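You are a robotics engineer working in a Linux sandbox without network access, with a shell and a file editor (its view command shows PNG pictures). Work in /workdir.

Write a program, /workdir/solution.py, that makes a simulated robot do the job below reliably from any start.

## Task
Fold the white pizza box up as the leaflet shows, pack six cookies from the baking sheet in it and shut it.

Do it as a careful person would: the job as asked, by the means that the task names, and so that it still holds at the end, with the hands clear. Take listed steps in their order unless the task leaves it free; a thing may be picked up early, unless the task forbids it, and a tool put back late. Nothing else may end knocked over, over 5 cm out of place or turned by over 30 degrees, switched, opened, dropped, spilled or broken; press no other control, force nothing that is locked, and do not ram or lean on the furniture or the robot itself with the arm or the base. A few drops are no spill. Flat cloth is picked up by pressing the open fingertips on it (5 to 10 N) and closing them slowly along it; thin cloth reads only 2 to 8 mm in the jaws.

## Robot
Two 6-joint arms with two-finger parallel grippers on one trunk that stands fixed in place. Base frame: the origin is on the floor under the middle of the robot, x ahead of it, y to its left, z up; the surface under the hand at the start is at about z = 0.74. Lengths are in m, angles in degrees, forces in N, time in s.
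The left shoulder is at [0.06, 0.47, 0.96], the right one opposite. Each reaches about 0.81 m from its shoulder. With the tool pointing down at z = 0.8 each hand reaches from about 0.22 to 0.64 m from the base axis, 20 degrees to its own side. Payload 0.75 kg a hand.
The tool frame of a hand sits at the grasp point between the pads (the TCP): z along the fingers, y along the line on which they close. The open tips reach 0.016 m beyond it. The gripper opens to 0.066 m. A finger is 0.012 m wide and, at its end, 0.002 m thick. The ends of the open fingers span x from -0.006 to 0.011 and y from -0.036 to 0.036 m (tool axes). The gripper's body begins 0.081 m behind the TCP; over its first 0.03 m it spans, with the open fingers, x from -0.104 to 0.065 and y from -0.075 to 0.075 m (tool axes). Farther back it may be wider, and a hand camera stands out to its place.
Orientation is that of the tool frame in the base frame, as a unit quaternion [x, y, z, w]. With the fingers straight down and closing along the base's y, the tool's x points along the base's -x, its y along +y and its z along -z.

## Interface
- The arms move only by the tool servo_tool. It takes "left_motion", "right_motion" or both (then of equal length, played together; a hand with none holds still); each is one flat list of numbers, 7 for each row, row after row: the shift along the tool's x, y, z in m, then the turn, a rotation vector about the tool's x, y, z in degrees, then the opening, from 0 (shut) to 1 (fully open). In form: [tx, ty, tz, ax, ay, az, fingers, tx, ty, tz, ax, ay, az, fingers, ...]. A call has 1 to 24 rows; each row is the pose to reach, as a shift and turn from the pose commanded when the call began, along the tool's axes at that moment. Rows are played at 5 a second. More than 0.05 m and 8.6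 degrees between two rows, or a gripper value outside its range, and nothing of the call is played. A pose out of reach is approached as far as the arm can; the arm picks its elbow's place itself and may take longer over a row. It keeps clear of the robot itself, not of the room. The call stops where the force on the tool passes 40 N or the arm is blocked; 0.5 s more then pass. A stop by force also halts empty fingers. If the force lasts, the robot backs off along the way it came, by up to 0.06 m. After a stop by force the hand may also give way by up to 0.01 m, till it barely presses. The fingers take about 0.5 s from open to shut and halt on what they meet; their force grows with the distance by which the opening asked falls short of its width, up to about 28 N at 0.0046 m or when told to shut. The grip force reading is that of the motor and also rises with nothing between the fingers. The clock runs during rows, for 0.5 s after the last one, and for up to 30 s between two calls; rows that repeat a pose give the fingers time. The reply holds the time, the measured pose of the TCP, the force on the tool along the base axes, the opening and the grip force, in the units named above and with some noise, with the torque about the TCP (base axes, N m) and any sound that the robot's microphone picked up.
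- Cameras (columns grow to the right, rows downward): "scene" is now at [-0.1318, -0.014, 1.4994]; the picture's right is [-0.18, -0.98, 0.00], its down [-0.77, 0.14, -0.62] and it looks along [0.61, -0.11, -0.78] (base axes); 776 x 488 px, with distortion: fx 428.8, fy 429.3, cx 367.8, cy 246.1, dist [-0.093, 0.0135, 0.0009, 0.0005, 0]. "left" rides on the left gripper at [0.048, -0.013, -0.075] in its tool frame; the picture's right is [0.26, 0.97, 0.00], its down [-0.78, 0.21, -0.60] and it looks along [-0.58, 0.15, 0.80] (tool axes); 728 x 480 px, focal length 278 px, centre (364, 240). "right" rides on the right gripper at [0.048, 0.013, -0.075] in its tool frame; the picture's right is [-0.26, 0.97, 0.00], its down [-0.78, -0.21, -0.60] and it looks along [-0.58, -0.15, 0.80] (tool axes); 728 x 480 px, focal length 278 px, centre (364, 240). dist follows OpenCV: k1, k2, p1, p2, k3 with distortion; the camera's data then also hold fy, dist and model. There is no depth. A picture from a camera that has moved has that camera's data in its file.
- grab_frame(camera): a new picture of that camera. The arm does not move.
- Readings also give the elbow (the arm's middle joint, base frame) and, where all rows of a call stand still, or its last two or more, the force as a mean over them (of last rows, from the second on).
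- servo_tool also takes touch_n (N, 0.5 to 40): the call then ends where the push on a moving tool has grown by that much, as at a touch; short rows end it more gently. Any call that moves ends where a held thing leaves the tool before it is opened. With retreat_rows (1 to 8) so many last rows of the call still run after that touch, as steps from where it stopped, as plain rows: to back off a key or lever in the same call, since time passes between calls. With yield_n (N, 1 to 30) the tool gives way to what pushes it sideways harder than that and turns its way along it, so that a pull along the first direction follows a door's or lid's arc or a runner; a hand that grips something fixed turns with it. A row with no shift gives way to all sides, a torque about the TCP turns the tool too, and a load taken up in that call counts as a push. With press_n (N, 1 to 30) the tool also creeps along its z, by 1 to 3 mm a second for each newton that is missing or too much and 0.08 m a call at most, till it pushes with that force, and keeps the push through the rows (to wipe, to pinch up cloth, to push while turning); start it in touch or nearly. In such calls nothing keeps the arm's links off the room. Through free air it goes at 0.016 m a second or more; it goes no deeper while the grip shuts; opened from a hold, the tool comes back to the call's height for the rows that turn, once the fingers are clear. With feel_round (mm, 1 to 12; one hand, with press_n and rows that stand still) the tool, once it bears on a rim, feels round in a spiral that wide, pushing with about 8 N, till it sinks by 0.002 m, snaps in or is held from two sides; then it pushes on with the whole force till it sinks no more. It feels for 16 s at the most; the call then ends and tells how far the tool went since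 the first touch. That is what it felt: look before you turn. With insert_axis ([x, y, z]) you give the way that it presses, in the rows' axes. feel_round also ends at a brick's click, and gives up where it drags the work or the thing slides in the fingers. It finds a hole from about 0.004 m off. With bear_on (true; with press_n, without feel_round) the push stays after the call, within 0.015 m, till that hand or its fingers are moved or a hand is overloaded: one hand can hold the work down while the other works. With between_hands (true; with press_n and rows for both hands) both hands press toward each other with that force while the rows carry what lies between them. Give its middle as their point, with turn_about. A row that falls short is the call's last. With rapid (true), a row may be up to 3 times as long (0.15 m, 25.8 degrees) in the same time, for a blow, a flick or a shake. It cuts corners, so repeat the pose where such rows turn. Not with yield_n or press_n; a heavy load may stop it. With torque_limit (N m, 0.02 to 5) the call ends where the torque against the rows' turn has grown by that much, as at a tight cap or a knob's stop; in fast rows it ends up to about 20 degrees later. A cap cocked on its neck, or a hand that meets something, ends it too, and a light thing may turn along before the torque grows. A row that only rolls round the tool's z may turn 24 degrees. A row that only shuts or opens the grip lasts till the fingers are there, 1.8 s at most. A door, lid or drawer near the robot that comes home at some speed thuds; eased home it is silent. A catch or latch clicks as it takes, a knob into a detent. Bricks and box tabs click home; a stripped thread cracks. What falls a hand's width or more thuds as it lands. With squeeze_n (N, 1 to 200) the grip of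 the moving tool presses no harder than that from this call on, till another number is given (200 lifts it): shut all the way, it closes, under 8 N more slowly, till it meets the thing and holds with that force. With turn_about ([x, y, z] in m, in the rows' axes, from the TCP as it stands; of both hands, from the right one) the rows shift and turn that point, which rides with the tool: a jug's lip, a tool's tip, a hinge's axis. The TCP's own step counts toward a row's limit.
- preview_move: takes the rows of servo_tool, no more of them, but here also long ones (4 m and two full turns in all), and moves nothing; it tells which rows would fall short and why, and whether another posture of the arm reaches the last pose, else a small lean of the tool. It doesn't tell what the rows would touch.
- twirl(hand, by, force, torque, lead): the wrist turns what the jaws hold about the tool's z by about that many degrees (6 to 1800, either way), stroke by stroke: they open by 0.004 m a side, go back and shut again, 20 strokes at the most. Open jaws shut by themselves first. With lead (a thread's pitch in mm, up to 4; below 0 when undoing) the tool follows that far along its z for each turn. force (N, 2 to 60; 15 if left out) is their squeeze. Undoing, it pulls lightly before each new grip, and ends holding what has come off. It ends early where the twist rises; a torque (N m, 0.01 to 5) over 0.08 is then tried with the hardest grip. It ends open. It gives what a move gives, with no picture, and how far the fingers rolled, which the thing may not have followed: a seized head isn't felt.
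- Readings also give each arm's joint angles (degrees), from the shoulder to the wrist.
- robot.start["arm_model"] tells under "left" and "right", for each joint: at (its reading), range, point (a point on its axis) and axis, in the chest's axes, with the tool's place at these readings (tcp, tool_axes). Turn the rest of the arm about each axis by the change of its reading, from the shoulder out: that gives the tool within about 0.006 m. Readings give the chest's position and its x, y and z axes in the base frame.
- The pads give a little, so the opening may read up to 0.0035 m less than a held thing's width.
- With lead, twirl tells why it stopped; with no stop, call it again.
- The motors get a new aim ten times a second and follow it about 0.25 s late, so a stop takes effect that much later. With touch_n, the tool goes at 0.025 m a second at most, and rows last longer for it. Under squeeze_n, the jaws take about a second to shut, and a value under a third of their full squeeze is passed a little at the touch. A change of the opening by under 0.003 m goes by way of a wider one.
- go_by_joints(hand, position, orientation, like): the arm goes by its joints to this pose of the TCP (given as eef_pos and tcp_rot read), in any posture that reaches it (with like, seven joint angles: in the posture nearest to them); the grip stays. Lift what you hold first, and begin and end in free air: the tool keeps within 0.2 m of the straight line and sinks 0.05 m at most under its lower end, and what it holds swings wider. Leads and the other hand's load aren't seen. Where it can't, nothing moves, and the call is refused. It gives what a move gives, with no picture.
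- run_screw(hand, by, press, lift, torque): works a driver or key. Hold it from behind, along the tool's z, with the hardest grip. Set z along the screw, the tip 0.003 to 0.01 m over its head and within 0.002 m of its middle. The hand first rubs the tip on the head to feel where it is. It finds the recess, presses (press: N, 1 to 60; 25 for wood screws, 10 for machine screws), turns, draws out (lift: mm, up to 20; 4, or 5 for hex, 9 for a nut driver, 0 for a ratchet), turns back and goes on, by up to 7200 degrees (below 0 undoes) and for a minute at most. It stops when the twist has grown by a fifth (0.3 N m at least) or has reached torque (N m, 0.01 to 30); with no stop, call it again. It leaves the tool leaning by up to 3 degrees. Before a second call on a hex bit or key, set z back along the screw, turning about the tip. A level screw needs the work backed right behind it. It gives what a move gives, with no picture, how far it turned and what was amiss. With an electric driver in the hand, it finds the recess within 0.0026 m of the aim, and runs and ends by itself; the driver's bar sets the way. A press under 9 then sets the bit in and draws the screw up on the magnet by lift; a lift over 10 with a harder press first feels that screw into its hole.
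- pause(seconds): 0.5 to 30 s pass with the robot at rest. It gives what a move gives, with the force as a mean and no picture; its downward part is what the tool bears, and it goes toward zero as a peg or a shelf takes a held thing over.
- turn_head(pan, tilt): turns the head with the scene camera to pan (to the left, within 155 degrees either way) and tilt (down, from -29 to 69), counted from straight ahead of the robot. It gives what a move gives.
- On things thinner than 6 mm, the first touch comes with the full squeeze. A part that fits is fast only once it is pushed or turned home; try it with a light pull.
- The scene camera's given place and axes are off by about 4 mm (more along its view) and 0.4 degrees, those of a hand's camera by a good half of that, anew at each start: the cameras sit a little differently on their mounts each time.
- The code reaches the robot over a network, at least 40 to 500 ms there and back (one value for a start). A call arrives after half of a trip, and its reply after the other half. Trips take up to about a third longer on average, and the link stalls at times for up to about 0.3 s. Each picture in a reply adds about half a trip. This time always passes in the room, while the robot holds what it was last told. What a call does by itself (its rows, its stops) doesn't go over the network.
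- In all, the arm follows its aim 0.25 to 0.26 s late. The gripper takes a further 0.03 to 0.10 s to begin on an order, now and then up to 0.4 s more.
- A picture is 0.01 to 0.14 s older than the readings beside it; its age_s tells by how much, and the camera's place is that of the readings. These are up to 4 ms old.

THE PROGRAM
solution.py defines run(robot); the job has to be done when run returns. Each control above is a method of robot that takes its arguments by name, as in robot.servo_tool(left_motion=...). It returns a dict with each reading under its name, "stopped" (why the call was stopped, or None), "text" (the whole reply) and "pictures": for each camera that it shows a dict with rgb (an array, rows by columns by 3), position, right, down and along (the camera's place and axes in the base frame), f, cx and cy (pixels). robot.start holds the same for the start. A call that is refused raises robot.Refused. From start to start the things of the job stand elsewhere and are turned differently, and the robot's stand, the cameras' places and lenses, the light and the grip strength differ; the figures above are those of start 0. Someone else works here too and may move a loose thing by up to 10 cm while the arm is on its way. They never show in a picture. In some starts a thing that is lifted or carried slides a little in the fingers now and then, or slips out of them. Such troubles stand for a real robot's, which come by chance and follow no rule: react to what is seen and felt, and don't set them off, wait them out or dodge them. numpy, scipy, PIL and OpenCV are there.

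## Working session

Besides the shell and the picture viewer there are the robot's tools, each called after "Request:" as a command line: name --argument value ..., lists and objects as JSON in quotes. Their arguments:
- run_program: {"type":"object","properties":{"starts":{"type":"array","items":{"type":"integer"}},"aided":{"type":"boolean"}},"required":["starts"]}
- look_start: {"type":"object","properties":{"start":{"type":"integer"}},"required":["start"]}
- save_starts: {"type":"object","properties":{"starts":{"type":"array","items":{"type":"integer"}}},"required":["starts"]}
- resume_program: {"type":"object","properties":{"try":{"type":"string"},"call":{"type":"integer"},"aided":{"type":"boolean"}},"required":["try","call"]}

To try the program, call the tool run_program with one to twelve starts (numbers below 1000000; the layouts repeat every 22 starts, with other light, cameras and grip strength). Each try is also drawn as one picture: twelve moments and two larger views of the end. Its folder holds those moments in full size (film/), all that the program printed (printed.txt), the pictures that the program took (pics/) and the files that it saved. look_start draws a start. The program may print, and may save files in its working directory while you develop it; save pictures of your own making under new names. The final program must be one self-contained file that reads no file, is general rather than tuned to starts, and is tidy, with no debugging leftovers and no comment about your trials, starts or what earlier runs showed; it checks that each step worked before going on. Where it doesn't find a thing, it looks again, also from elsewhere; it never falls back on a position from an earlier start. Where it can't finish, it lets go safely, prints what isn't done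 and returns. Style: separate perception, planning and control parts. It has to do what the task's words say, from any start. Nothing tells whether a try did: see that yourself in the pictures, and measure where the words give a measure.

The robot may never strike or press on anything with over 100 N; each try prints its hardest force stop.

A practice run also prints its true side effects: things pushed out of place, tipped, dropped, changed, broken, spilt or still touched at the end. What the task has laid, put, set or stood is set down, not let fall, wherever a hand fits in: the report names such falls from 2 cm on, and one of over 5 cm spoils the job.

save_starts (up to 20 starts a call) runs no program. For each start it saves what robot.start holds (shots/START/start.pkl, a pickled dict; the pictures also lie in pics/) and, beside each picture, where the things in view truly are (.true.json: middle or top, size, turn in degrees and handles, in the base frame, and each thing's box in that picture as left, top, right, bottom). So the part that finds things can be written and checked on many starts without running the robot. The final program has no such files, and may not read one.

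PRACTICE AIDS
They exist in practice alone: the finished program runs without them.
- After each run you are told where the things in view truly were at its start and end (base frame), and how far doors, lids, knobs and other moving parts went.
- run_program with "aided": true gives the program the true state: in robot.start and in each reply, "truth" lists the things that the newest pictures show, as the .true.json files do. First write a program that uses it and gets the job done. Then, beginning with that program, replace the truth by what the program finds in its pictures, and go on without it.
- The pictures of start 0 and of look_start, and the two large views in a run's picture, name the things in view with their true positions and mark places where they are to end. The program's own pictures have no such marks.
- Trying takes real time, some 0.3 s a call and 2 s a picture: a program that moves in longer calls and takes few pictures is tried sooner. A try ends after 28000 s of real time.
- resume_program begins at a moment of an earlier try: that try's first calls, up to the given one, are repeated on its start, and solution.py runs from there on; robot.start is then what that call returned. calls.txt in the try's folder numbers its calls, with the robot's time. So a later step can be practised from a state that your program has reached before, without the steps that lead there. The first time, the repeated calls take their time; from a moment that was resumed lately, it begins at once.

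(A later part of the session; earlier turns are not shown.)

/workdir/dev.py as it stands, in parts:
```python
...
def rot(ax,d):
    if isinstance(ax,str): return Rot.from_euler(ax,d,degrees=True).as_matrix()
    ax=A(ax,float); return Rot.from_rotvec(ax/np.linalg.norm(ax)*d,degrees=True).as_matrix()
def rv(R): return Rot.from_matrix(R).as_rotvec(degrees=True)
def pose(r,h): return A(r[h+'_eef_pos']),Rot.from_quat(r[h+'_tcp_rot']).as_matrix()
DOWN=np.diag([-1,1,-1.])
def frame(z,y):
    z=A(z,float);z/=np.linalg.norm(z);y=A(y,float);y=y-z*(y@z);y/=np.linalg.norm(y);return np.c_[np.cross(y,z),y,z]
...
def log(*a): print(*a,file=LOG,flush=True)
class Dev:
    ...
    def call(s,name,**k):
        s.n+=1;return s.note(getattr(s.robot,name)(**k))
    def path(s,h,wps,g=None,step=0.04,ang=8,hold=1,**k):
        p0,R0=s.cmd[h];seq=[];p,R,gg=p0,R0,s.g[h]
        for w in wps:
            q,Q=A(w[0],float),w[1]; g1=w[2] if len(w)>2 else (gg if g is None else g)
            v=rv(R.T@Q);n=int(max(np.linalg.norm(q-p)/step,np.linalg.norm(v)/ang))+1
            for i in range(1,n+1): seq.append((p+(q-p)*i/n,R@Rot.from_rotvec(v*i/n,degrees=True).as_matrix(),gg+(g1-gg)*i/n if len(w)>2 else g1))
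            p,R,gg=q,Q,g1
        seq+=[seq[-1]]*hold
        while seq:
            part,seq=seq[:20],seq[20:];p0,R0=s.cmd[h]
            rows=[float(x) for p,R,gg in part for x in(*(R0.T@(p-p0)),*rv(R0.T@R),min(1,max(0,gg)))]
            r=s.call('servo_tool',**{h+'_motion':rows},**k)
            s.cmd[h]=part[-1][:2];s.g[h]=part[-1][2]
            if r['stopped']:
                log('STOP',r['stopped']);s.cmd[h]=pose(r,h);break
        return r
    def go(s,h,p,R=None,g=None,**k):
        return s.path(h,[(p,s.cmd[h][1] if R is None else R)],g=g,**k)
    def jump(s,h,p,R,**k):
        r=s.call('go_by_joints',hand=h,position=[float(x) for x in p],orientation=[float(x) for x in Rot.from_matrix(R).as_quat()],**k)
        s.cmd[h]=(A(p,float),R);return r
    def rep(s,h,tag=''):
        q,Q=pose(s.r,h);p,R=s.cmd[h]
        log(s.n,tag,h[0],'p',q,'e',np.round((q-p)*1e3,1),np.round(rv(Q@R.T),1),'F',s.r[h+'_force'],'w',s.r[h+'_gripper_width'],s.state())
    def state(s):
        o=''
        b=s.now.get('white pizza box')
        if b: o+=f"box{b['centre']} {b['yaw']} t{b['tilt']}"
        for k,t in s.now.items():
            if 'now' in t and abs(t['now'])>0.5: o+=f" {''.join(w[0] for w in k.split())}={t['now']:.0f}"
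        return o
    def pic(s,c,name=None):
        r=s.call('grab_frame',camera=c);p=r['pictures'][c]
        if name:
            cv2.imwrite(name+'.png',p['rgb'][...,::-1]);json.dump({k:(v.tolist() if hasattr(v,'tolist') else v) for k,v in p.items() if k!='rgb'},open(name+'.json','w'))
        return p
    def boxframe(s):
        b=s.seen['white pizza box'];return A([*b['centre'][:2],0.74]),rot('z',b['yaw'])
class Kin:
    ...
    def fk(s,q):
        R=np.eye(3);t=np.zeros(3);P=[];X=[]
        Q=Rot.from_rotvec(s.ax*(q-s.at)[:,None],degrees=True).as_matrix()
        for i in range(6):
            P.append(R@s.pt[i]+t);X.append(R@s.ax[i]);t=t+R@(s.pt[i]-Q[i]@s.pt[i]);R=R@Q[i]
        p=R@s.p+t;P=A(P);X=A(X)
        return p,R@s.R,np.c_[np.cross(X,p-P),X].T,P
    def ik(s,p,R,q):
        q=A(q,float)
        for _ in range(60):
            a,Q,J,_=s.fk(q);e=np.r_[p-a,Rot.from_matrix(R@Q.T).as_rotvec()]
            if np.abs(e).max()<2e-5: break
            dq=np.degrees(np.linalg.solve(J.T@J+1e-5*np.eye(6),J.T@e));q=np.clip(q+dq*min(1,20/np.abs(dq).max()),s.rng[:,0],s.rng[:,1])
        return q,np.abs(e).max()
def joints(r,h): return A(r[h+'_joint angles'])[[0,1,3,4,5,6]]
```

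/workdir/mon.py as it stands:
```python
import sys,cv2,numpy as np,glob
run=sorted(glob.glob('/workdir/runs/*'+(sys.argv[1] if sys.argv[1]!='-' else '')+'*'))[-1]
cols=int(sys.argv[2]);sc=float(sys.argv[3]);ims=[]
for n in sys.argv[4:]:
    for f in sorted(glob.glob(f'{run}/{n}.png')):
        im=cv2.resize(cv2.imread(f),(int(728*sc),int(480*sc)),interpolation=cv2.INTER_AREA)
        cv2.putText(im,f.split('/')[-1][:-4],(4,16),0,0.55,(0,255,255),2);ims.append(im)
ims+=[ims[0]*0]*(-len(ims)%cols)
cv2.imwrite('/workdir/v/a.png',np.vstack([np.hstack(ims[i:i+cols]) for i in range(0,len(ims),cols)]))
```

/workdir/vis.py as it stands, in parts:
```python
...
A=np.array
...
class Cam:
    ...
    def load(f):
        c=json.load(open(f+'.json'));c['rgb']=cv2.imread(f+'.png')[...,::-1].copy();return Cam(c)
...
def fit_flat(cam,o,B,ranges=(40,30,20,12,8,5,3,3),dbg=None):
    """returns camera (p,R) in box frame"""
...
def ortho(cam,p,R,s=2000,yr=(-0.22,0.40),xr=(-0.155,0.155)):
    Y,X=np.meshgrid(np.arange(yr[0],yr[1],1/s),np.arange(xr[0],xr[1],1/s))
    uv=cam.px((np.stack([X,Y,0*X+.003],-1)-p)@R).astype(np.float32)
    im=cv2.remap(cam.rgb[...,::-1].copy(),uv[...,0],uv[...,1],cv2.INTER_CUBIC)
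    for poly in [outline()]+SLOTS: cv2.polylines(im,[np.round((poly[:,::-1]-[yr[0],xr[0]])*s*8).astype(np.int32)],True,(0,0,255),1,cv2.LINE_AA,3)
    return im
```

View /workdir/v/a.png

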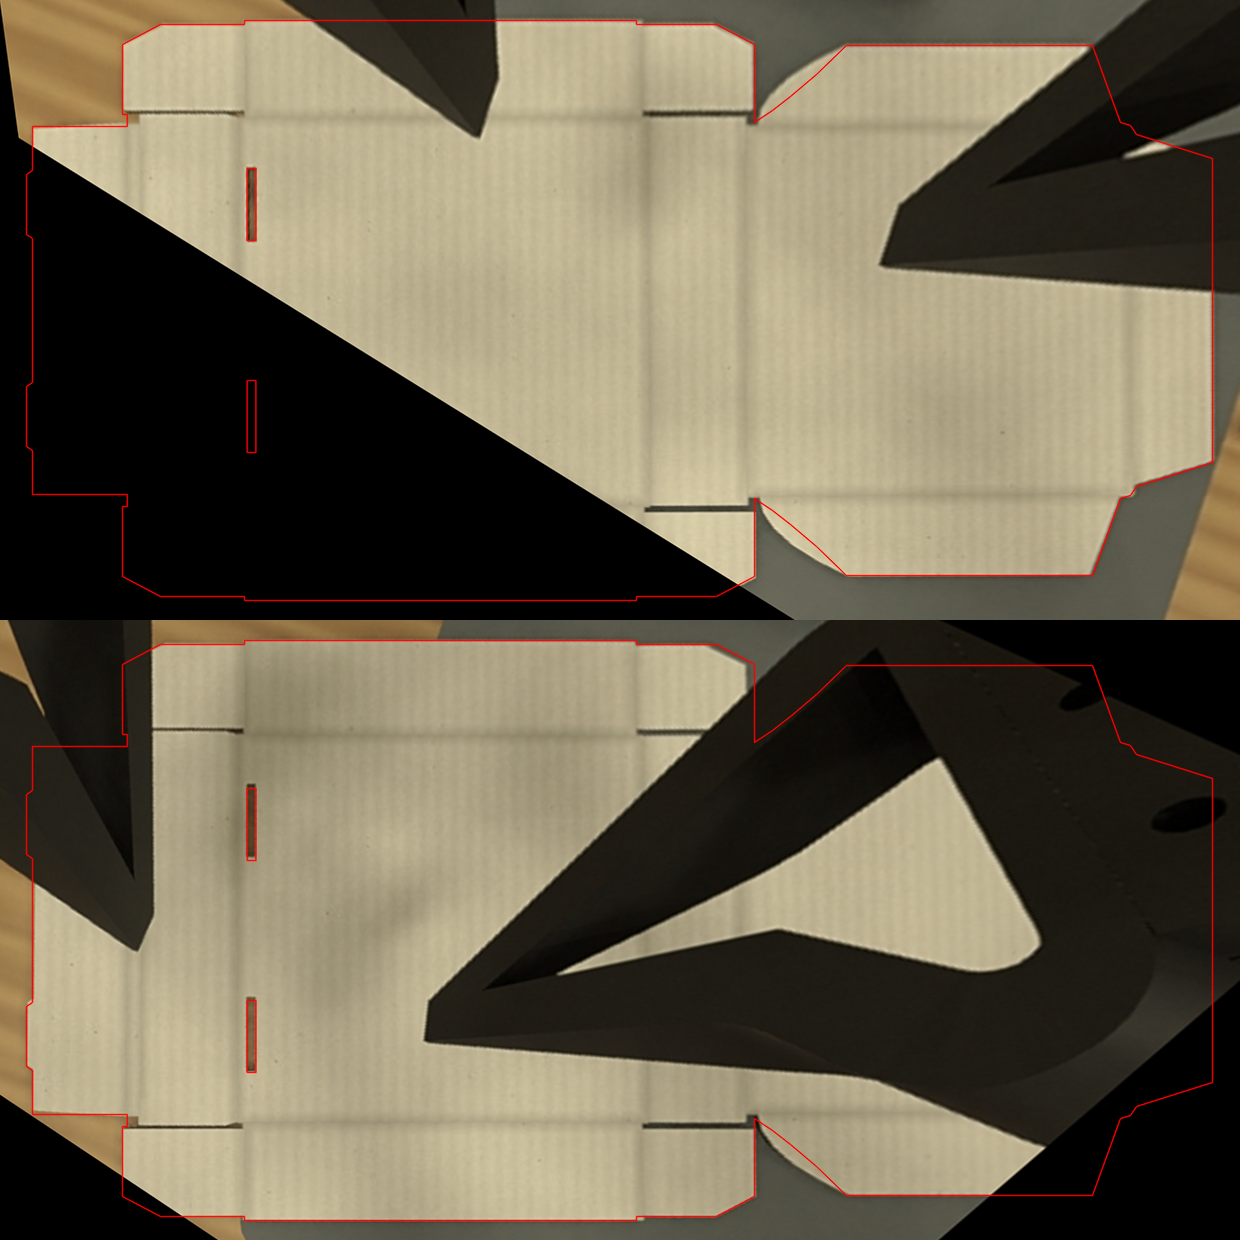

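```bash
cd /workdir; cat > t2.py <<'E'
import vis
from vis import *
np.set_printoptions(precision=1,suppress=True,linewidth=200)
H=A([(0,-204),(36,-204),(38,-207),(68,-207),(70,-204),(92,-204),(92,-156.6),(98,-156.6),(98,-159),(133,-159),(143,-140),(143,-98),(145,-98),(145,98),(143,98),(143,138),(133,157),(98,157),(94,159),(103,162),(114,171.5),(124,185),(132.5,203),(132.5,326),(93,340),(92.5,345),(88,348),(76,386),(0,386)])*1e-3
vis.HALF=H
cams=[]
o=A([0.443,-0.223,0.74]);B=Rot.from_euler('z',-161.2,degrees=True).as_matrix()
for f in ['000_right','002_right','007_right','009_right','011_right','014_scene']: cams.append((Cam.load('runs/003_start0/pics/'+f),o,B))
for i in (7,8,10,11,16,19,4,6):
    t=[t for t in json.load(open(f'shots/{i}/pics/000_scene.true.json'))['things'] if t['name']=='white pizza box'][0]
    for c in ('right','scene'): cams.append((Cam.load(f'shots/{i}/pics/000_{c}'),A([*t['centre'][:2],.74]),Rot.from_euler('z',t['yaw'],degrees=True).as_matrix()))
S=4000;acc=[]
for c,o,B in cams:
    p,R,n,m=fit_flat(c,o,B)
    print(n,round(m,2),(o+B@p-c.p)*1e3,Rot.from_matrix(B@R@c.R.T).as_rotvec(degrees=True),'scene' if 'dist' in c.c else '')
    if m>0.3 or n<100: continue
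    Y,X=np.meshgrid(np.arange(-.22,.40,1/S),np.arange(-.155,.155,1/S)+.5/S)
    uv=c.px((np.stack([X,Y,0*X+.003],-1)-p)@R).astype(np.float32)
    im=cv2.remap(c.rgb[...,2].astype(np.float32),uv[...,0],uv[...,1],cv2.INTER_CUBIC,borderValue=0)
    bad=cv2.dilate(cv2.morphologyEx((im<45).astype(np.uint8),cv2.MORPH_OPEN,np.ones((31,31))),np.ones((25,25)))>0
    ref=np.percentile(im[~bad],80);im/=ref;im[bad]=np.nan
    if 'dist' not in c.c: acc+=[im,im[::-1]]
M=np.nan_to_num(np.nanmedian(acc,0));np.save('v/ortho.npy',M)
py=M[620-120:620+120].mean(0);ys=np.arange(-220,400,.25)
for c in (-155,-148,-100,102,152,346):
    k=np.abs(ys-c)<3.5;a=py[k];w=np.maximum(a.max()-a-0.5*(a.max()-a.min()),0);print(c,(ys[k]*w).sum()/w.sum())
xs=np.arange(-155,155,.25)+.125
for (a,b),c in(((-80,80),96.5),((180,320),92)):
    px=M[:,int((a+220)*4):int((b+220)*4)].mean(1);k=np.abs(xs-c)<4;a=px[k];w=np.maximum(a.max()-a-0.5*(a.max()-a.min()),0);print(c,(xs[k]*w).sum()/w.sum())
im=cv2.cvtColor(np.clip(M[620:]*230,0,255).astype(np.uint8),cv2.COLOR_GRAY2BGR)
cv2.polylines(im,[np.round((H[:,::-1]-[-.22,0])*S*8).astype(np.int32)],False,(0,0,255),1,cv2.LINE_AA,3)
cv2.imwrite('v/a.png',np.vstack([im[100:,:1240],im[100:,1240:]]))
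E
python3 t2.py 2>&1 | grep -v Warn; grep -h '"name": "white pizza box.*lid' runs/003_start0/printed.txt | cut -c1-200
```

```text
226 0.14 [2.2 2.1 6.2] [ 0.8 -0.5  1.6] 
146 0.15 [-2.1 -4.9  2.5] [ 0.6 -1.6  1.8] 
119 0.1 [-3.8 -4.9 -1.5] [ 0.6 -2.1  1.5] 
149 0.2 [2.1 0.8 0.8] [ 1.  -0.7  1.1] 
165 0.19 [ 1.3 -3.6  1.5] [ 1.2 -1.1  1. ] 
286 0.09 [-0.7  7.2 11.3] [ 0.3  0.2 -0.1] scene
205 0.19 [ 2.2 -2.8  6.4] [1.1 0.3 3. ] 
264 0.15 [ 0.3 -2.8  5.6] [ 0.1  0.3 -0.2] scene
186 0.26 [ 6.1 -4.   1.7] [-2.5 -0.9  5.2] 
253 0.12 [-1.5 -0.7  5.7] [-0.  0. -0.] scene
212 0.2 [-3.8 -1.1  4.6] [ 0.3 -1.2  3. ] 
244 0.12 [-3.6 -8.5  6.6] [-0.   0.1 -0.3] scene
211 0.15 [ 2.8 -2.9  6.1] [0.3 1.8 0.5] 
257 0.13 [-5.4  4.6 11.9] [-0.4  0.3 -0.1] scene
225 0.12 [ 1.1 -1.5  5.2] [0.1 0.1 0.3] 
276 0.16 [-1.5 -5.3 13.9] [-0.3  0.1  0.3] scene
205 0.2 [2.1 2.4 5.5] [-0.2  0.3  1.2] 
289 0.11 [-1.3  1.4  9.5] [-0.3 -0.   0.4] scene
237 0.17 [ 9.2 -3.5  1.9] [-1.2  0.9 -4.3] 
293 0.12 [-3.3 -1.7  4. ] [0.3 0.2 0.6] scene
251 0.15 [-0.4  6.8 -0.8] [-2.  -5.5  2.3] 
280 0.12 [-7.1 -2.1  8.3] [-0.6  0.   0.2] scene
-155 -156.8445780121884
-148 -149.50978558855493
-100 -101.50211981807345
102 103.256345590397
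152 151.61054346312827
346 344.8145946112948
96.5 96.60587249674428
92 92.02605302785422
{"name": "white pizza box lid", "centre": [0.523, -0.456, 0.741], "moves": "turns", "axis": [-0.95, -0.32, 0.0], "pivot": [0.491, -0.365, 0.741], "now": 0.0, "shut_open": [90.0, 0.0]}
{"name": "white pizza box right lid wing", "centre": [0.419, -0.495, 0.741], "handles": [[0.41, -0.51, 0.741]], "moves": "turns", "axis": [-0.32, 0.95, 0.0], "pivot": [0.435, -0.486, 0.741], "now": 0.
{"name": "white pizza box lid flap", "centre": [0.56, -0.566, 0.741], "handles": [[0.564, -0.578, 0.741]], "moves": "turns", "axis": [-0.95, -0.32, 0.0], "pivot": [0.554, -0.547, 0.741], "now": 0.0, "
{"name": "white pizza box left lid wing", "centre": [0.629, -0.423, 0.741], "handles": [[0.644, -0.429, 0.741]], "moves": "turns", "axis": [0.32, -0.95, 0.0], "pivot": [0.61, -0.427, 0.741], "now": 0.
```

View /workdir/v/a.png

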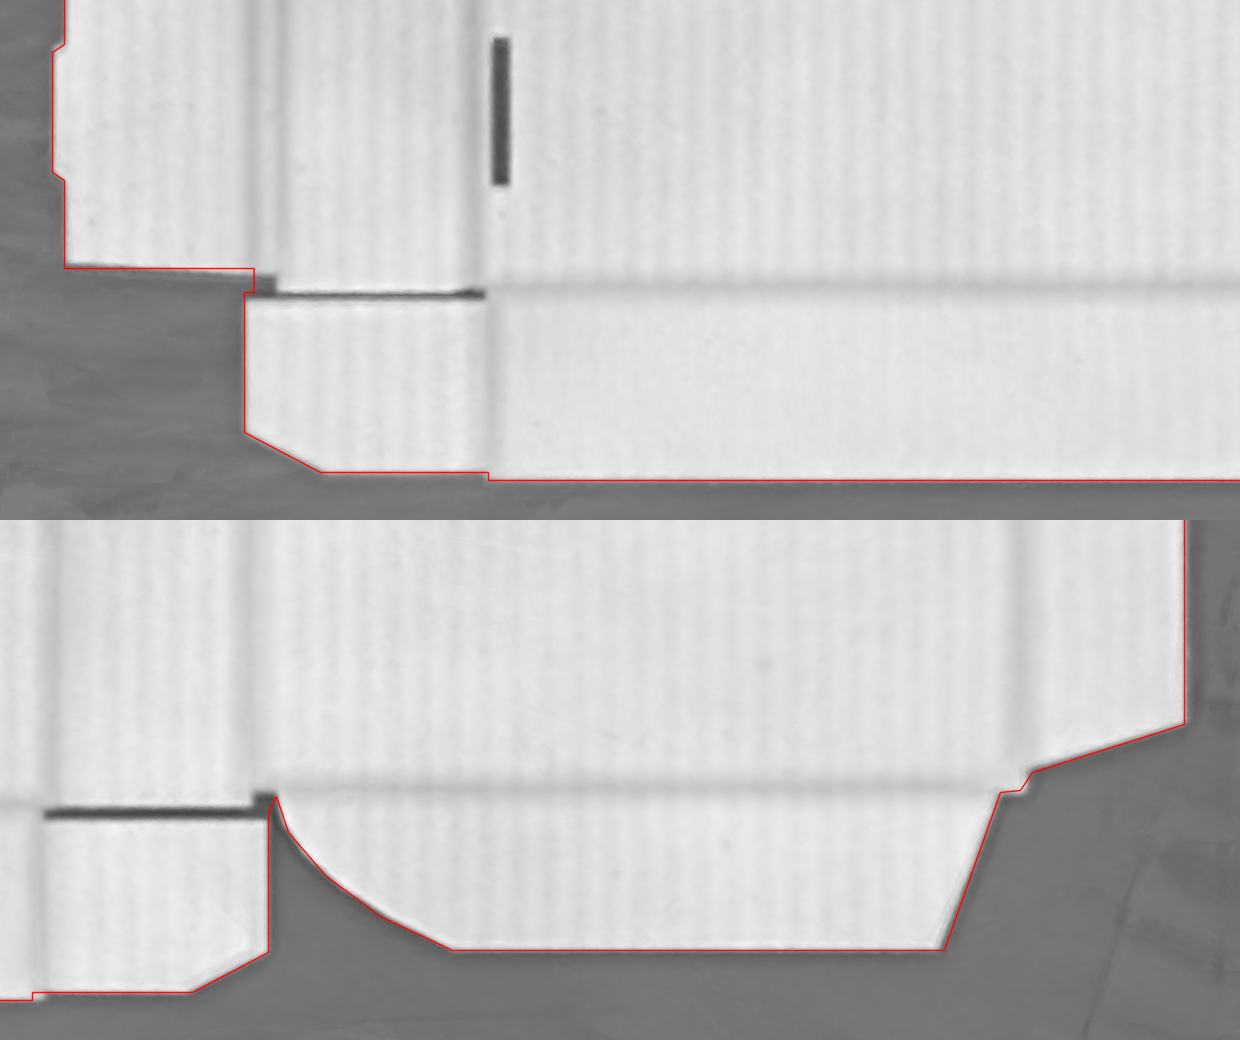

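```bash
cd /workdir; python3 - <<'E'
s=open('vis.py').read()
import re
s=re.sub(r"HALF=A\(.*\n","HALF=A([(0,-203.6),(36,-203.6),(38,-206.6),(68,-206.6),(70,-203.6),(90.8,-203.6),(93.3,-156.6),(99,-156.6),(99,-158.8),(132.6,-158.8),(142.6,-140),(142.6,-98),(144.6,-98),(144.6,100),(142.6,100),(142.6,137),(132.6,155.6),(100,155.6),(93.5,157.5),(103,161.6),(113.5,171),(123.5,184.5),(132,202),(132,323),(92.7,337),(92.5,342.5),(88,345.5),(75.8,383.4),(0,383.4)])*1e-3\n",s)
s=s.replace("-96.7","-96.7").replace("-92.3","-92.5").replace("(35,","(34.5,").replace("(-35,","(-34.5,")
open('vis.py','w').write(s)
s=open('dev.py').read()
s=s.replace("step=0.04,ang=8,hold=1","step=0.025,ang=7,hold=2")
s=s.replace("json.dump({k:(v.tolist() if hasattr(v,'tolist') else v) for k,v in p.items() if k!='rgb'}","json.dump({'r':{k:v for k,v in s.r.items() if k not in('pictures','text','arm_model')},**{k:(v.tolist() if hasattr(v,'tolist') else v) for k,v in p.items() if k!='rgb'}}")
open('dev.py','w').write(s)
E
cat > solution.py <<'E'
import sys; sys.path.insert(0,'/workdir')
from dev import *
def run(robot):
    d=Dev(robot);h='right'
    o,B=d.boxframe();log(o.tolist(),rv(B)[2])
    W=lambda *p:o+B@A(p)
    d.go('left',[0.25,0.35,1.06])
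    d.jump(h,W(0,0,0.2),DOWN)
    L=[((0,0,.2),0,0,15),((0,0.15,.2),0,0,15),((-.05,0.1,.15),60,0,15),((0.,0.1,.15),90,0,15),((0.05,-0.1,.12),90,0,0),((0.05,-0.1,.12),90,35,0),((0.0,-0.1,.12),90,-35,0),
       ((-.08,-0.1,.12),90,35,0),((-.08,-0.1,.12),45,0,20),((-.08,0.1,.12),0,35,15),((-.08,0.2,.12),0,-35,15),((0,0.2,.15),-45,0,15),((0,0.25,.12),-90,0,15),((-0.08,0.25,.12),-90,35,15),((0.08,0.25,.12),-90,-35,15),((0.0,0.05,.15),-90,0,-15),((0,0,.2),0,0,15)]
    for i,(p,yaw,rx,ry) in enumerate(L):
        R=rot('z',yaw)@rot('x',rx)@rot('y',ry)@DOWN
        d.go(h,W(*p),R,hold=3);d.rep(h);d.pic(h,f'c{i:02d}')
E
```

```text
(no output)
```

Request:
run_program --starts '[6]' --aided true

```text
start 6: the program ran to its end; ended at 57 s after 36 calls; force stops 0; side effects: none; picture: runs/008_start6/film.png
truly, at the start (base frame, m): white pizza box middle [0.374, -0.221, 0.741], turned 175.0 degrees; cookie middle [0.397, 0.12, 0.753], turned -47.0 degrees; white pizza box inside top [0.374, -0.223, 0.743], turned 175.0 degrees; cookie middle [0.32, 0.142, 0.753], turned -97.0 degrees; cookie middle [0.343, 0.221, 0.753], turned 3.0 degrees; cookie middle [0.297, 0.064, 0.753], turned 163.0 degrees; cookie middle [0.373, 0.041, 0.753], turned -147.0 degrees; cookie middle [0.42, 0.198, 0.753], turned 53.0 degrees; baking sheet middle [0.358, 0.131, 0.742], turned -17.0 degrees; stand pillar middle [0.516, 0.252, 0.789], turned -90.0 degrees; stand pillar middle [0.568, 0.252, 0.789], turned -90.0 degrees; pink ice cream ball middle [0.526, 0.34, 0.771], turned -20.0 degrees; wafer roll middle [0.616, 0.252, 0.783], turned -90.0 degrees; white pizza box inner wall middle [0.391, -0.042, 0.741], turned to 0.0 degrees (shut 90.0, open 0.0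); white pizza box wall top middle [0.388, -0.068, 0.741], turned to -0.0 degrees (shut 90.0, open 0.0); white pizza box right front ear middle [0.266, -0.083, 0.741], turned to -0.0 degrees (shut 90.0, open 0.0)
truly, at the end (base frame, m): white pizza box middle [0.374, -0.221, 0.741], turned 175.0 degrees; cookie middle [0.397, 0.12, 0.753], turned -47.0 degrees; white pizza box inside top [0.374, -0.223, 0.743], turned 175.0 degrees; cookie middle [0.32, 0.142, 0.753], turned -97.0 degrees; cookie middle [0.343, 0.221, 0.753], turned 3.0 degrees; cookie middle [0.297, 0.064, 0.753], turned 163.0 degrees; cookie middle [0.373, 0.041, 0.753], turned -147.0 degrees; cookie middle [0.42, 0.198, 0.753], turned 53.0 degrees; white pizza box right side middle [0.254, -0.21, 0.741], turned to 0.0 degrees (shut 90.0, open 0.0); white pizza box back wall middle [0.363, -0.346, 0.741], turned to -0.0 degrees (shut 90.0, open 0.0); white pizza box front wall middle [0.386, -0.096, 0.741], turned to -0.0 degrees (shut 90.0, open 0.0); white pizza box left side middle [0.495, -0.232, 0.741], turned to 0.0 degrees (shut 90.0, open 0.0); white pizza box wall top middle [0.388, -0.068, 0.741], turned to -0.0 degrees (shut 90.0, open 0.0); white pizza box right back ear middle [0.243, -0.335, 0.741], turned to 0.0 degrees (shut 90.0, open 0.0); white pizza box right front ear middle [0.266, -0.083, 0.741], turned to -0.0 degrees (shut 90.0, open 0.0); white pizza box inner wall middle [0.391, -0.042, 0.741], turned to 0.0 degrees (shut 90.0, open 0.0)
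truly, parts that move: white pizza box inner wall turns from 90 (shut) to 0 (open) degrees: 0 at the start, 0 to 0 on the way, 0 at the end; white pizza box wall top turns from 90 (shut) to 0 (open) degrees: -0 at the start, -0 to -0 on the way, -0 at the end; white pizza box right front ear turns from 90 (shut) to 0 (open) degrees: -0 at the start, -0 to -0 on the way, -0 at the end; white pizza box right side turns from 90 (shut) to 0 (open) degrees: 0 at the start, 0 to 0 on the way, 0 at the end; white pizza box front wall turns from 90 (shut) to 0 (open) degrees: -0 at the start, -0 to -0 on the way, -0 at the end; white pizza box right back ear turns from 90 (shut) to 0 (open) degrees: 0 at the start, 0 to 0 on the way, 0 at the end; white pizza box left side turns from 90 (shut) to 0 (open) degrees: 0 at the start, 0 to 0 on the way, 0 at the end; white pizza box back wall turns from 90 (shut) to 0 (open) degrees: -0 at the start, -0 to -0 on the way, -0 at the end
```

```bash
cd /workdir; cat > t3.py <<'E'
import sys,glob,pickle
from vis import *
import os; os.chdir('/tmp'); sys.path.insert(0,'/workdir')
from dev import Kin,joints,pose,rv,rot
from scipy.optimize import least_squares
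np.set_printoptions(precision=1,suppress=True,linewidth=200)
run=sorted(glob.glob('/workdir/runs/*'))[-1];st=int(run.split('start')[1])
S=pickle.load(open(f'/workdir/shots/{st}/start.pkl','rb'));K=Kin(S,'right')
D=[]
for f in sorted(glob.glob(run+'/c*.png')):
    c=Cam.load(f[:-4]);r=c.c['r']
    if not D:
        b=[t for t in r['truth'] if t['name']=='white pizza box'][0];o=A([*b['centre'][:2],.74]);B=rot('z',b['yaw'])
    p,R,n,m=fit_flat(c,o,B);t,T=pose(r,'right');q,_=K.ik(t,T,joints(r,'right'))
    Rt=B@R@c.R.T;tt=o+B@p+Rt@(t-c.p)
    print(f[-6:-4],n,round(m,2),'tcp',(tt-t)*1e3,'rot',rv(Rt),'tool',rv(T.T@Rt@T),'q',q)
    if m<0.3 and n>50: D.append((q,t,T,c.p,c.R,o+B@p,B@R))
def res(x,mode):
    out=[]
    for q,t,T,cp,cR,p,R in D:
        a0,R0,J,P=K.fk(q);dq=x[:6].copy()
        if mode:
            tq=J[2]*1.0+0;w=np.cross(J[3:].T,P[4]-P)[:,2]*(np.arange(6)<3);dq+=x[15:21]*tq*10+x[21:27]*0
        a1,R1,_,_=K.fk(q+dq);Rd=R1@R0.T
        pc=a1+(t-a0)+Rd@(cp-t+T@x[6:9]*1e-3);Rc=Rd@cR@Rot.from_rotvec(x[9:12],degrees=True).as_matrix()
        Z=rot('z',x[14]);pm=o+Z@(p-o)+[x[12]*1e-3,x[13]*1e-3,0]
        tm=pm+Z@R@cR.T@(t-cp);tc=pc+Rc@cR.T@(t-cp)
        out+=[*(tm-tc)*1e3,*rv(Z@R@Rc.T)*3]
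    return np.r_[out,x[:6]/5,x[6:9]/2,x[9:12]/.25,x[12:15]/.4,x[15:]/1]
for mode in (0,1):
    s=least_squares(res,np.zeros(27),args=(mode,));print(s.x[:21].round(2).tolist());e=s.fun[:6*len(D)].reshape(-1,6);e[:,3:]/=3
    print(e.std(0).round(2).tolist())
print(e)
E
python3 t3.py
```

```text
00 132 0.21 tcp [ 1.  -0.9 -2.2] rot [-3.9 -4.7  4.7] tool [ 5.  -4.7 -3.5] q [34.3 19.8 88.6  8.2 84.9 32.5]
01 97 0.14 tcp [ 1.2 -6.  -1.5] rot [-4.8 -3.3  5.3] tool [ 6.1 -3.4 -3.8] q [ 15.8   7.3 107.6   4.2  81.1  14.7]
02 133 0.09 tcp [2.3 0.5 2.6] rot [-4.  -4.1  5.9] tool [ 6.9  1.4 -4.1] q [ 26.3  20.5  97.9  -8.3  75.6 -30.3]
03 149 0.19 tcp [5.  1.8 3.2] rot [-3.1 -3.7  6.4] tool [ 5.3  3.2 -5. ] q [ 33.1  12.1 111.9 -13.5  66.9 -50. ]
04 97 0.23 tcp [1.3 4.7 0.7] rot [-1.7 -4.4  6. ] tool [ 4.5  1.8 -5.9] q [ 52.3  26.   93.7  -0.2  61.6 -37.7]
05 78 0.27 tcp [-1.3 -1.7 -9.4] rot [-2.5 -4.   4.6] tool [ 4.1  4.7 -2.2] q [ 42.4  43.2  70.5  22.5  94.3 -51.5]
06 68 0.12 tcp [-9.1 20.1  7.2] rot [-1.5 -3.8  7.6] tool [ 4.  -2.9 -7.1] q [ 59.   24.8 106.1 -47.2  41.8   2.5]
07 95 0.18 tcp [-5.1  5.  -6.7] rot [-3.6 -5.   1.9] tool [5.  4.1 0.2] q [ 34.6  69.3  17.9  18.3 117.4 -50.2]
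08 79 0.09 tcp [-0.1  5.8  1.4] rot [-3.3 -4.9  4. ] tool [ 6.7 -1.4 -1.8] q [42.4 57.  41.8 -4.2 99.7 -2.4]
09 43 0.38 tcp [-7.3  9.6  6.4] rot [ 4.   0.4 12. ] tool [ -2.2   7.  -10.3] q [  4.3  26.7 103.4  37.8  66.7 -22.2]
10 45 0.06 tcp [9.7 2.1 6. ] rot [-3.7 -2.8  7.2] tool [ 4.2 -6.6 -3.6] q [ 20.5  28.2  99.3 -27.1  78.7  38.3]
11 78 0.1 tcp [-0.2 -5.1 -2.1] rot [-5.2 -1.5  6.3] tool [ 3.9 -4.4 -5.8] q [  2.6   2.8 126.   12.7  58.1  39.8]
12 65 0.15 tcp [-5.1 -3.7 -3. ] rot [-5.  -0.5  6.7] tool [ 1.4 -4.5 -6.9] q [-10.8   2.2 135.1  23.1  44.1  61.4]
13 57 0.2 tcp [-10.2   7.8  -4.4] rot [-3.9  1.3  7.5] tool [ 3.3  1.9 -7.6] q [-13.7   4.6 142.5  97.3  23.8 -19.7]
14 39 0.1 tcp [ -4.6 -14.1  -3.6] rot [-3.4 -0.5  6.8] tool [ 0.6 -6.3 -4.2] q [ -9.   11.3 130.4  11.5  70.3  77.9]
15 120 0.1 tcp [6.6 3.8 4.5] rot [-3.2 -4.   6.4] tool [-5.6 -2.6 -5.4] q [ 41.6  13.7 110.7 -16.   63.2 140.4]
16 108 0.11 tcp [ 1.9 -0.3 -1. ] rot [-3.6 -4.7  5.1] tool [ 4.5 -4.8 -4.4] q [36.8 15.5 96.4  6.1 76.8 35. ]
[2.53, -0.2, 0.42, -5.96, -1.44, -0.54, -0.4, 1.29, -0.53, -0.25, -0.02, -0.04, 1.0, 0.74, 0.28, 0.0, 0.0, 0.0, 0.0, 0.0, 0.0]
[1.35, 1.28, 0.82, 0.29, 0.35, 0.21]
[2.5, -0.7, 1.44, -5.92, -1.58, -0.51, -0.43, 1.34, -0.82, -0.23, -0.06, -0.07, 0.78, 0.58, 0.21, 0.0, -0.1, 0.37, 0.09, 0.0, 0.0]
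[1.41, 1.15, 0.58, 0.33, 0.35, 0.23]
[[-1.7  0.1  0.4 -0.  -0.2  0.1]
 [-1.6 -1.  -0.  -0.  -0.3  0. ]
 [-1.9 -0.3  0.2 -0.2 -0.6 -0.1]
 [ 0.  -0.1 -0.5 -0.1 -0.1 -0.2]
 [ 2.   0.5 -0.6  0.   0.6  0.1]
 [ 2.6  0.9 -1.5  0.4  0.6  0.1]
 [-1.1  1.  -0.2 -0.2 -0.1 -0.1]
 [-2.  -0.6 -0.1  0.1 -0.6 -0. ]
 [-1.1  0.2  0.9  0.   0.  -0. ]
 [ 1.1  0.1  0.3 -0.3  0.2 -0.1]
 [ 0.1 -0.8  0.  -0.2 -0.1 -0.1]
 [ 0.1 -3.9  0.6  1.   0.2  0.8]
 [ 0.1 -0.  -0.6 -0.3 -0.3 -0.1]
 [-1.4  0.2  0.2 -0.1 -0.1  0.2]]
```

```bash
cd /workdir; cat > solution.py <<'E'
import sys; sys.path.insert(0,'/workdir')
from dev import *
import pickle
def run(robot):
    d=Dev(robot);h='right';K=Kin(robot.start,h);out=[];rng=np.random.default_rng(0)
    d.go('left',[0.2,0.4,1.06])
    for P,R in [([0.4,-0.25,0.86],DOWN),([0.28,-0.45,0.86],rot('z',-90)@rot('x',30)@DOWN),([0.53,-0.15,0.86],rot('z',90)@rot('x',-30)@DOWN),([0.35,-0.1,0.86],rot('z',0)@rot('x',40)@DOWN),([0.45,-0.5,0.88],rot('x',-45)@DOWN),([0.3,-0.25,0.86],rot('y',-40)@DOWN)]:
        d.jump(h,P,R);q0,_=K.ik(A(P),R,joints(d.r,h));q=q0
        for i in range(14):
            q=q0+rng.uniform(-1,1,6)*[2,3,3,5,5,5] if i%4<3 else q+rng.uniform(-1,1,6)*.7
            p,Q,_,_=K.fk(q);d.go(h,p,Q,step=0.012,hold=2)
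            m,_=K.ik(*pose(d.r,h),joints(d.r,h));out.append((i,q,m,d.r[h+'_force'],d.r[h+'_moment']))
    pickle.dump(out,open('hy.pkl','wb'))
E
cat > t4.py <<'E'
import sys,glob,pickle,os
import numpy as np,cv2
os.chdir('/tmp'); sys.path.insert(0,'/workdir')
from dev import *
run=sorted(glob.glob('/workdir/runs/*'))[-1];st=int(run.split('start')[1])
K=Kin(pickle.load(open(f'/workdir/shots/{st}/start.pkl','rb')),'right')
D=pickle.load(open(run+'/hy.pkl','rb'))
for g in range(6):
    d=D[g*14:g*14+14];q=A([x[1] for x in d]);m=A([x[2] for x in d]);e=(m-q)[1:];mv=np.diff(m,axis=0)
    _,_,J,P=K.fk(q.mean(0));ax=J[3:].T
    print(q.mean(0).round(0),'lever',[round(float(np.cross(ax[j],P[4]-P[j])[2]),2) for j in (1,2)],[round(float(np.cross(ax[j],P[5]-P[j])[2]),2) for j in (3,4)])
    f=lambda a:f'{a.mean():5.2f}~{a.std():.2f}' if len(a) else '    -     '
    print('  +',*[f(e[mv[:,j]>.5,j]) for j in range(6)]);print('  -',*[f(e[mv[:,j]<-.5,j]) for j in range(6)])
E
```

```text
(no output)
```

Request:
run_program --starts '[6]'

```text
start 6: the program ran to its end; ended at 146 s after 91 calls; force stops 0; side effects: none; picture: runs/009_start6/film.png
truly, at the start (base frame, m): white pizza box middle [0.374, -0.221, 0.741], turned 175.0 degrees; cookie middle [0.397, 0.12, 0.753], turned -47.0 degrees; white pizza box inside top [0.374, -0.223, 0.743], turned 175.0 degrees; cookie middle [0.32, 0.142, 0.753], turned -97.0 degrees; cookie middle [0.343, 0.221, 0.753], turned 3.0 degrees; cookie middle [0.297, 0.064, 0.753], turned 163.0 degrees; cookie middle [0.373, 0.041, 0.753], turned -147.0 degrees; cookie middle [0.42, 0.198, 0.753], turned 53.0 degrees; baking sheet middle [0.358, 0.131, 0.742], turned -17.0 degrees; stand pillar middle [0.516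, 0.252, 0.789], turned -90.0 degrees; stand pillar middle [0.568, 0.252, 0.789], turned -90.0 degrees; pink ice cream ball middle [0.526, 0.34, 0.771], turned -20.0 degrees; wafer roll middle [0.616, 0.252, 0.783], turned -90.0 degrees; white pizza box inner wall middle [0.391, -0.042, 0.741], turned to 0.0 degrees (shut 90.0, open 0.0); white pizza box wall top middle [0.388, -0.068, 0.741], turned to -0.0 degrees (shut 90.0, open 0.0); white pizza box right front ear middle [0.266, -0.083, 0.741], turned to -0.0 degrees (shut 90.0, open 0.0)
truly, at the end (base frame, m): white pizza box middle [0.374, -0.221, 0.741], turned 175.0 degrees; cookie middle [0.397, 0.12, 0.753], turned -47.0 degrees; white pizza box inside top [0.374, -0.223, 0.743], turned 175.0 degrees; cookie middle [0.32, 0.142, 0.753], turned -97.0 degrees; cookie middle [0.343, 0.221, 0.753], turned 3.0 degrees; cookie middle [0.297, 0.064, 0.753], turned 163.0 degrees; cookie middle [0.373, 0.041, 0.753], turned -147.0 degrees; cookie middle [0.42, 0.198, 0.753], turned 53.0 degrees; white pizza box right side middle [0.254, -0.21, 0.741], turned to 0.0 degrees (shut 90.0, open 0.0); white pizza box right back ear middle [0.243, -0.335, 0.741], turned to 0.0 degrees (shut 90.0, open 0.0); white pizza box back wall middle [0.363, -0.346, 0.741], turned to -0.0 degrees (shut 90.0, open 0.0); white pizza box right front ear middle [0.266, -0.083, 0.741], turned to -0.0 degrees (shut 90.0, open 0.0); white pizza box front wall middle [0.386, -0.096, 0.741], turned to -0.0 degrees (shut 90.0, open 0.0); white pizza box wall top middle [0.388, -0.068, 0.741], turned to -0.0 degrees (shut 90.0, open 0.0); white pizza box left side middle [0.495, -0.232, 0.741], turned to 0.0 degrees (shut 90.0, open 0.0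); white pizza box inner wall middle [0.391, -0.042, 0.741], turned to 0.0 degrees (shut 90.0, open 0.0)
truly, parts that move: white pizza box inner wall turns from 90 (shut) to 0 (open) degrees: 0 at the start, 0 to 0 on the way, 0 at the end; white pizza box wall top turns from 90 (shut) to 0 (open) degrees: -0 at the start, -0 to -0 on the way, -0 at the end; white pizza box right front ear turns from 90 (shut) to 0 (open) degrees: -0 at the start, -0 to -0 on the way, -0 at the end; white pizza box right side turns from 90 (shut) to 0 (open) degrees: 0 at the start, 0 to 0 on the way, 0 at the end; white pizza box front wall turns from 90 (shut) to 0 (open) degrees: -0 at the start, -0 to -0 on the way, -0 at the end; white pizza box right back ear turns from 90 (shut) to 0 (open) degrees: 0 at the start, 0 to 0 on the way, 0 at the end; white pizza box left front ear turns from 90 (shut) to 0 (open) degrees: -0 at the start, -0 to -0 on the way, -0 at the end; white pizza box back wall turns from 90 (shut) to 0 (open) degrees: -0 at the start, -0 to -0 on the way, -0 at the end
```

```bash
cd /workdir; python3 t4.py
```

```text
[ 33.  19. 104.  -0.  58.  33.] lever [-0.4, -0.25] [-0.0, 0.0]
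  + -0.14~0.07  0.13~0.06  0.12~0.03 -0.14~0.10 -0.02~0.18 -0.20~0.18
  -  0.06~0.09  1.53~0.09  0.53~0.11  0.18~0.06  0.36~0.26  0.11~0.11
[  9. -25. 165. -20.  14. 118.] lever [-0.12, -0.19] [-0.01, -0.04]
  +  0.13~0.26  0.05~0.15 -2.12~0.18  0.50~0.68  1.08~0.70  2.35~1.21
  -  0.74~0.47  0.51~0.13 -0.92~0.79  0.39~1.14  2.02~0.31  1.22~1.18
[ 41.  35.  82. -28.  44. -32.] lever [-0.49, -0.27] [-0.03, -0.03]
  + -0.03~0.10  0.48~0.06 -0.04~0.30  0.25~0.21 -0.18~0.16 -0.13~0.13
  -  0.16~0.07  1.98~0.14  0.68~0.24  0.01~0.09  0.36~0.24 -0.14~0.29
[ 41.  20. 114.  60.  34. -10.] lever [-0.38, -0.22] [0.04, 0.01]
  + -0.13~0.10  0.37~0.03  0.12~0.08 -0.13~0.15 -0.15~0.10 -0.13~0.22
  -  0.08~0.08  1.71~0.07  0.65~0.18 -0.13~0.45  0.27~0.17  0.04~0.40
[ 16.  24. 107. -46.  72.  39.] lever [-0.4, -0.23] [-0.05, 0.05]
  + -0.13~0.06  0.17~0.11  0.10~0.18  0.10~0.09 -0.36~0.16 -0.17~0.03
  -  0.16~0.12  1.55~0.09  0.68~0.11  0.29~0.17  0.12~0.08 -0.02~0.18
[ 63.   3. 142. -70.  38. 121.] lever [-0.25, -0.17] [-0.03, 0.04]
  + -0.21~0.11  0.15~0.15  0.05~0.00 -0.05~0.21 -0.38~0.09  0.03~0.11
  -  0.22~0.17  1.08~0.12  0.68~0.07  0.12~0.25  0.16~0.14  0.13~0.14
```

```bash
cd /workdir
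cat >> dev.py <<'E'
from scipy.optimize import least_squares
import vis
class Arm:
    """true-pose control with joint offsets and play compensation"""
    def __init__(a,d,h):
        a.d=d;a.h=h;a.K=Kin(d.robot.start,h);a.x=np.zeros(12);a.obs=[];a.s=np.zeros(6);a.g=d.g[h]
        a.read();a.qd=a.q.copy();a.cmd=a.K.fk(a.q-a.err(a.q,a.s))[:2];a.loc=np.zeros(6)
    def read(a):
        a.q,_=a.K.ik(*pose(a.d.r,a.h),joints(a.d.r,a.h));return a.q
    def off(a): return a.x[:6]+a.loc
    def true(a): return a.K.fk(a.read()+a.off())[:2]
    def want(a): return a.K.fk(a.qd+a.off())[:2]
    def err(a,q,s):
        _,_,J,P=a.K.fk(q);lev=abs(np.cross(J[3:,1],P[4]-P[1])[2])
        up=A([-0.13,0.2,0.1,-0.05,-0.2,-0.12]);dn=A([0.12,0.2+np.clip(3.4*lev,.45,1.5),0.67,0.12,0.25,0.05])
        return (up+dn)/2+s*(up-dn)/2
    def plan(a,wps,step,ang,hold):
        p,R=a.want();g=a.g;q=a.qd;s=a.s;seq=[]
        for w in wps:
            p1,R1=A(w[0],float),w[1];g1=w[2] if len(w)>2 and w[2] is not None else g
            v=rv(R.T@R1);n=int(max(np.linalg.norm(p1-p)/step,np.linalg.norm(v)/ang))+1
            for i in range(1,n+1):
                qn,e=a.K.ik(p+(p1-p)*i/n,R@Rot.from_rotvec(v*i/n,degrees=True).as_matrix(),q+a.off());qn=qn-a.off()
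                if e>1e-3: log('IK',a.h,e,qn)
                s=np.clip(s+(qn-q)/0.15,-1,1);q=qn;seq.append((*a.K.fk(q-a.err(q,s))[:2],g+(g1-g)*i/n,q,s))
            p,R,g=p1,R1,g1
        return seq+[seq[-1]]*hold
    def path(a,wps,step=0.025,ang=6,hold=2,free=True,**k):
        seq=a.plan(wps,step,ang,hold)
        while seq:
            part,seq=seq[:24],seq[24:];p0,R0=a.cmd
            rows=[float(x) for p,R,g,*_ in part for x in(*(R0.T@(p-p0)),*rv(R0.T@R),min(1,max(0,g)))]
            r=a.d.call('servo_tool',**{a.h+'_motion':rows},**k)
            a.cmd=part[-1][:2];a.g,a.qd,a.s=part[-1][2:]
            if r['stopped']:
                log('STOP',r['stopped'][:150]);a.cmd=pose(r,a.h);a.qd=a.read().copy();return r
        if free: a.cmd=a.K.fk(a.read()-a.err(a.q,a.s))[:2];a.last=a.want();a.qd=a.q.copy()
        else: a.last=a.want()
        return r
    def go(a,p,R,g=None,fix=0,**k):
        r=a.path([(p,R,g)],**k)
        for i in range(fix):
            if np.linalg.norm(a.true()[0]-p)>0.001: r=a.path([(p,R,g)],**k)
        return r
    def rep(a,tag=''):
        p,R=a.true();w,Wr=a.last;o,B=a.d.boxframe()
        log(a.d.n,tag,a.h[0],'e',np.round(B.T@(p-w)*1e3,1),np.round(B.T@rv(R@Wr.T),1),'F',np.round(B.T@a.d.r[a.h+'_force']),'w',a.d.r[a.h+'_gripper_width'],a.d.r[a.h+'_grip_force'],a.d.state())
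    def cam(a,q,c,x):
        t,T=a.K.fk(q)[:2];t1,T1=a.K.fk(q+x[:6])[:2];Rd=T1@T.T
        return t1+Rd@(c.p-t+T@x[6:9]*1e-3),Rd@c.R@Rot.from_rotvec(x[9:12],degrees=True).as_matrix()
    def calib(a,name=None):
        c=vis.Cam(a.d.pic(a.h,name));q=a.read().copy();o,B=a.d.boxframe()
        c2=vis.Cam(c.c);c2.p,c2.R=a.cam(q,c,a.x)
        p,R,n,m=vis.fit_flat(c2,o,B,**({} if len(a.obs)<2 else dict(ranges=(12,8,5,3,3))))
        if n<45 or m>0.35: log('calib bad',n,m);return
        a.obs.append((q,c,o+B@p,B@R))
        def res(x,obs):
            out=[]
            for q,c,p,R in obs:
                pc,Rc=a.cam(q,c,x);v=c.R.T@(a.K.fk(q)[0]-c.p);out+=[*(p+R@v-pc-Rc@v)*1e3,*rv(R@Rc.T)*3]
            return out
        a.x=least_squares(lambda x:np.r_[res(x,a.obs),x[:6]/4,x[6:9]/1.5,x[9:]/.2],a.x).x
        a.loc=least_squares(lambda l:np.r_[res(a.x+np.r_[l,np.zeros(6)],a.obs[-1:]),l/.6],np.zeros(6)).x
        log('calib',n,round(m,2),a.x.round(1),a.loc.round(1))
E
cat > solution.py <<'E'
import sys; sys.path.insert(0,'/workdir')
from dev import *
def run(robot):
    d=Dev(robot);h='right';a=Arm(d,h)
    o,B=d.boxframe()
    W=lambda *p:o+B@A(p)
    def T(tilt): return B@rot('y',tilt)@frame([0,0,-1],[1,0,0])
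    def tip(p,R,y=0): return p-R@A([0.003,y,0.016])
    a.calib()
    a.go(W(0,0.1,0.2),rot('y',15)@DOWN);a.rep();a.calib()
    a.go(W(0.05,-0.1,0.15),T(0));a.rep();a.calib()
    R=T(2.6);PB=lambda z:W(0.083,0,z)
    a.go(tip(PB(0.04),R,-0.033),R,fix=1);a.rep();a.calib('a0')
    a.go(tip(PB(0.008),R,-0.033),R,fix=1);a.rep()
    a.go(tip(PB(-0.003),R,-0.033),R,touch_n=4,step=0.002,free=False);a.rep('touch');p,Q=a.true();log(B.T@(p+Q@[0.003,0.033,0.016]-o),B.T@(p+Q@[0.003,-0.033,0.016]-o));d.pic(h,'a1')
    z=(p+Q@[0.003,-0.033,0.016]-o)[2]-0.0005
    for w in (0.063,0.059,0.055):
        a.go(tip(PB(z),R,-w/2),R,g=w/0.066,free=False);a.rep(f'w{w}')
    d.pic(h,'a2')
    for t in (0,-3,-6,-10,-15,-20,-30,-40):
        R=T(t);a.go(tip(PB(z),R,-w/2),R,free=False,ang=3);a.rep(f't{t}')
        if t in(-10,-40): d.pic(h,f'a3{t}')
    a.go(tip(PB(z),R,-0.033),R,g=1,free=False);a.rep('open')
    a.go(tip(PB(0.08),R,-0.033),R);a.rep('up');d.pic('scene','a4');a.rep()
E
```

```text
(no output)
```

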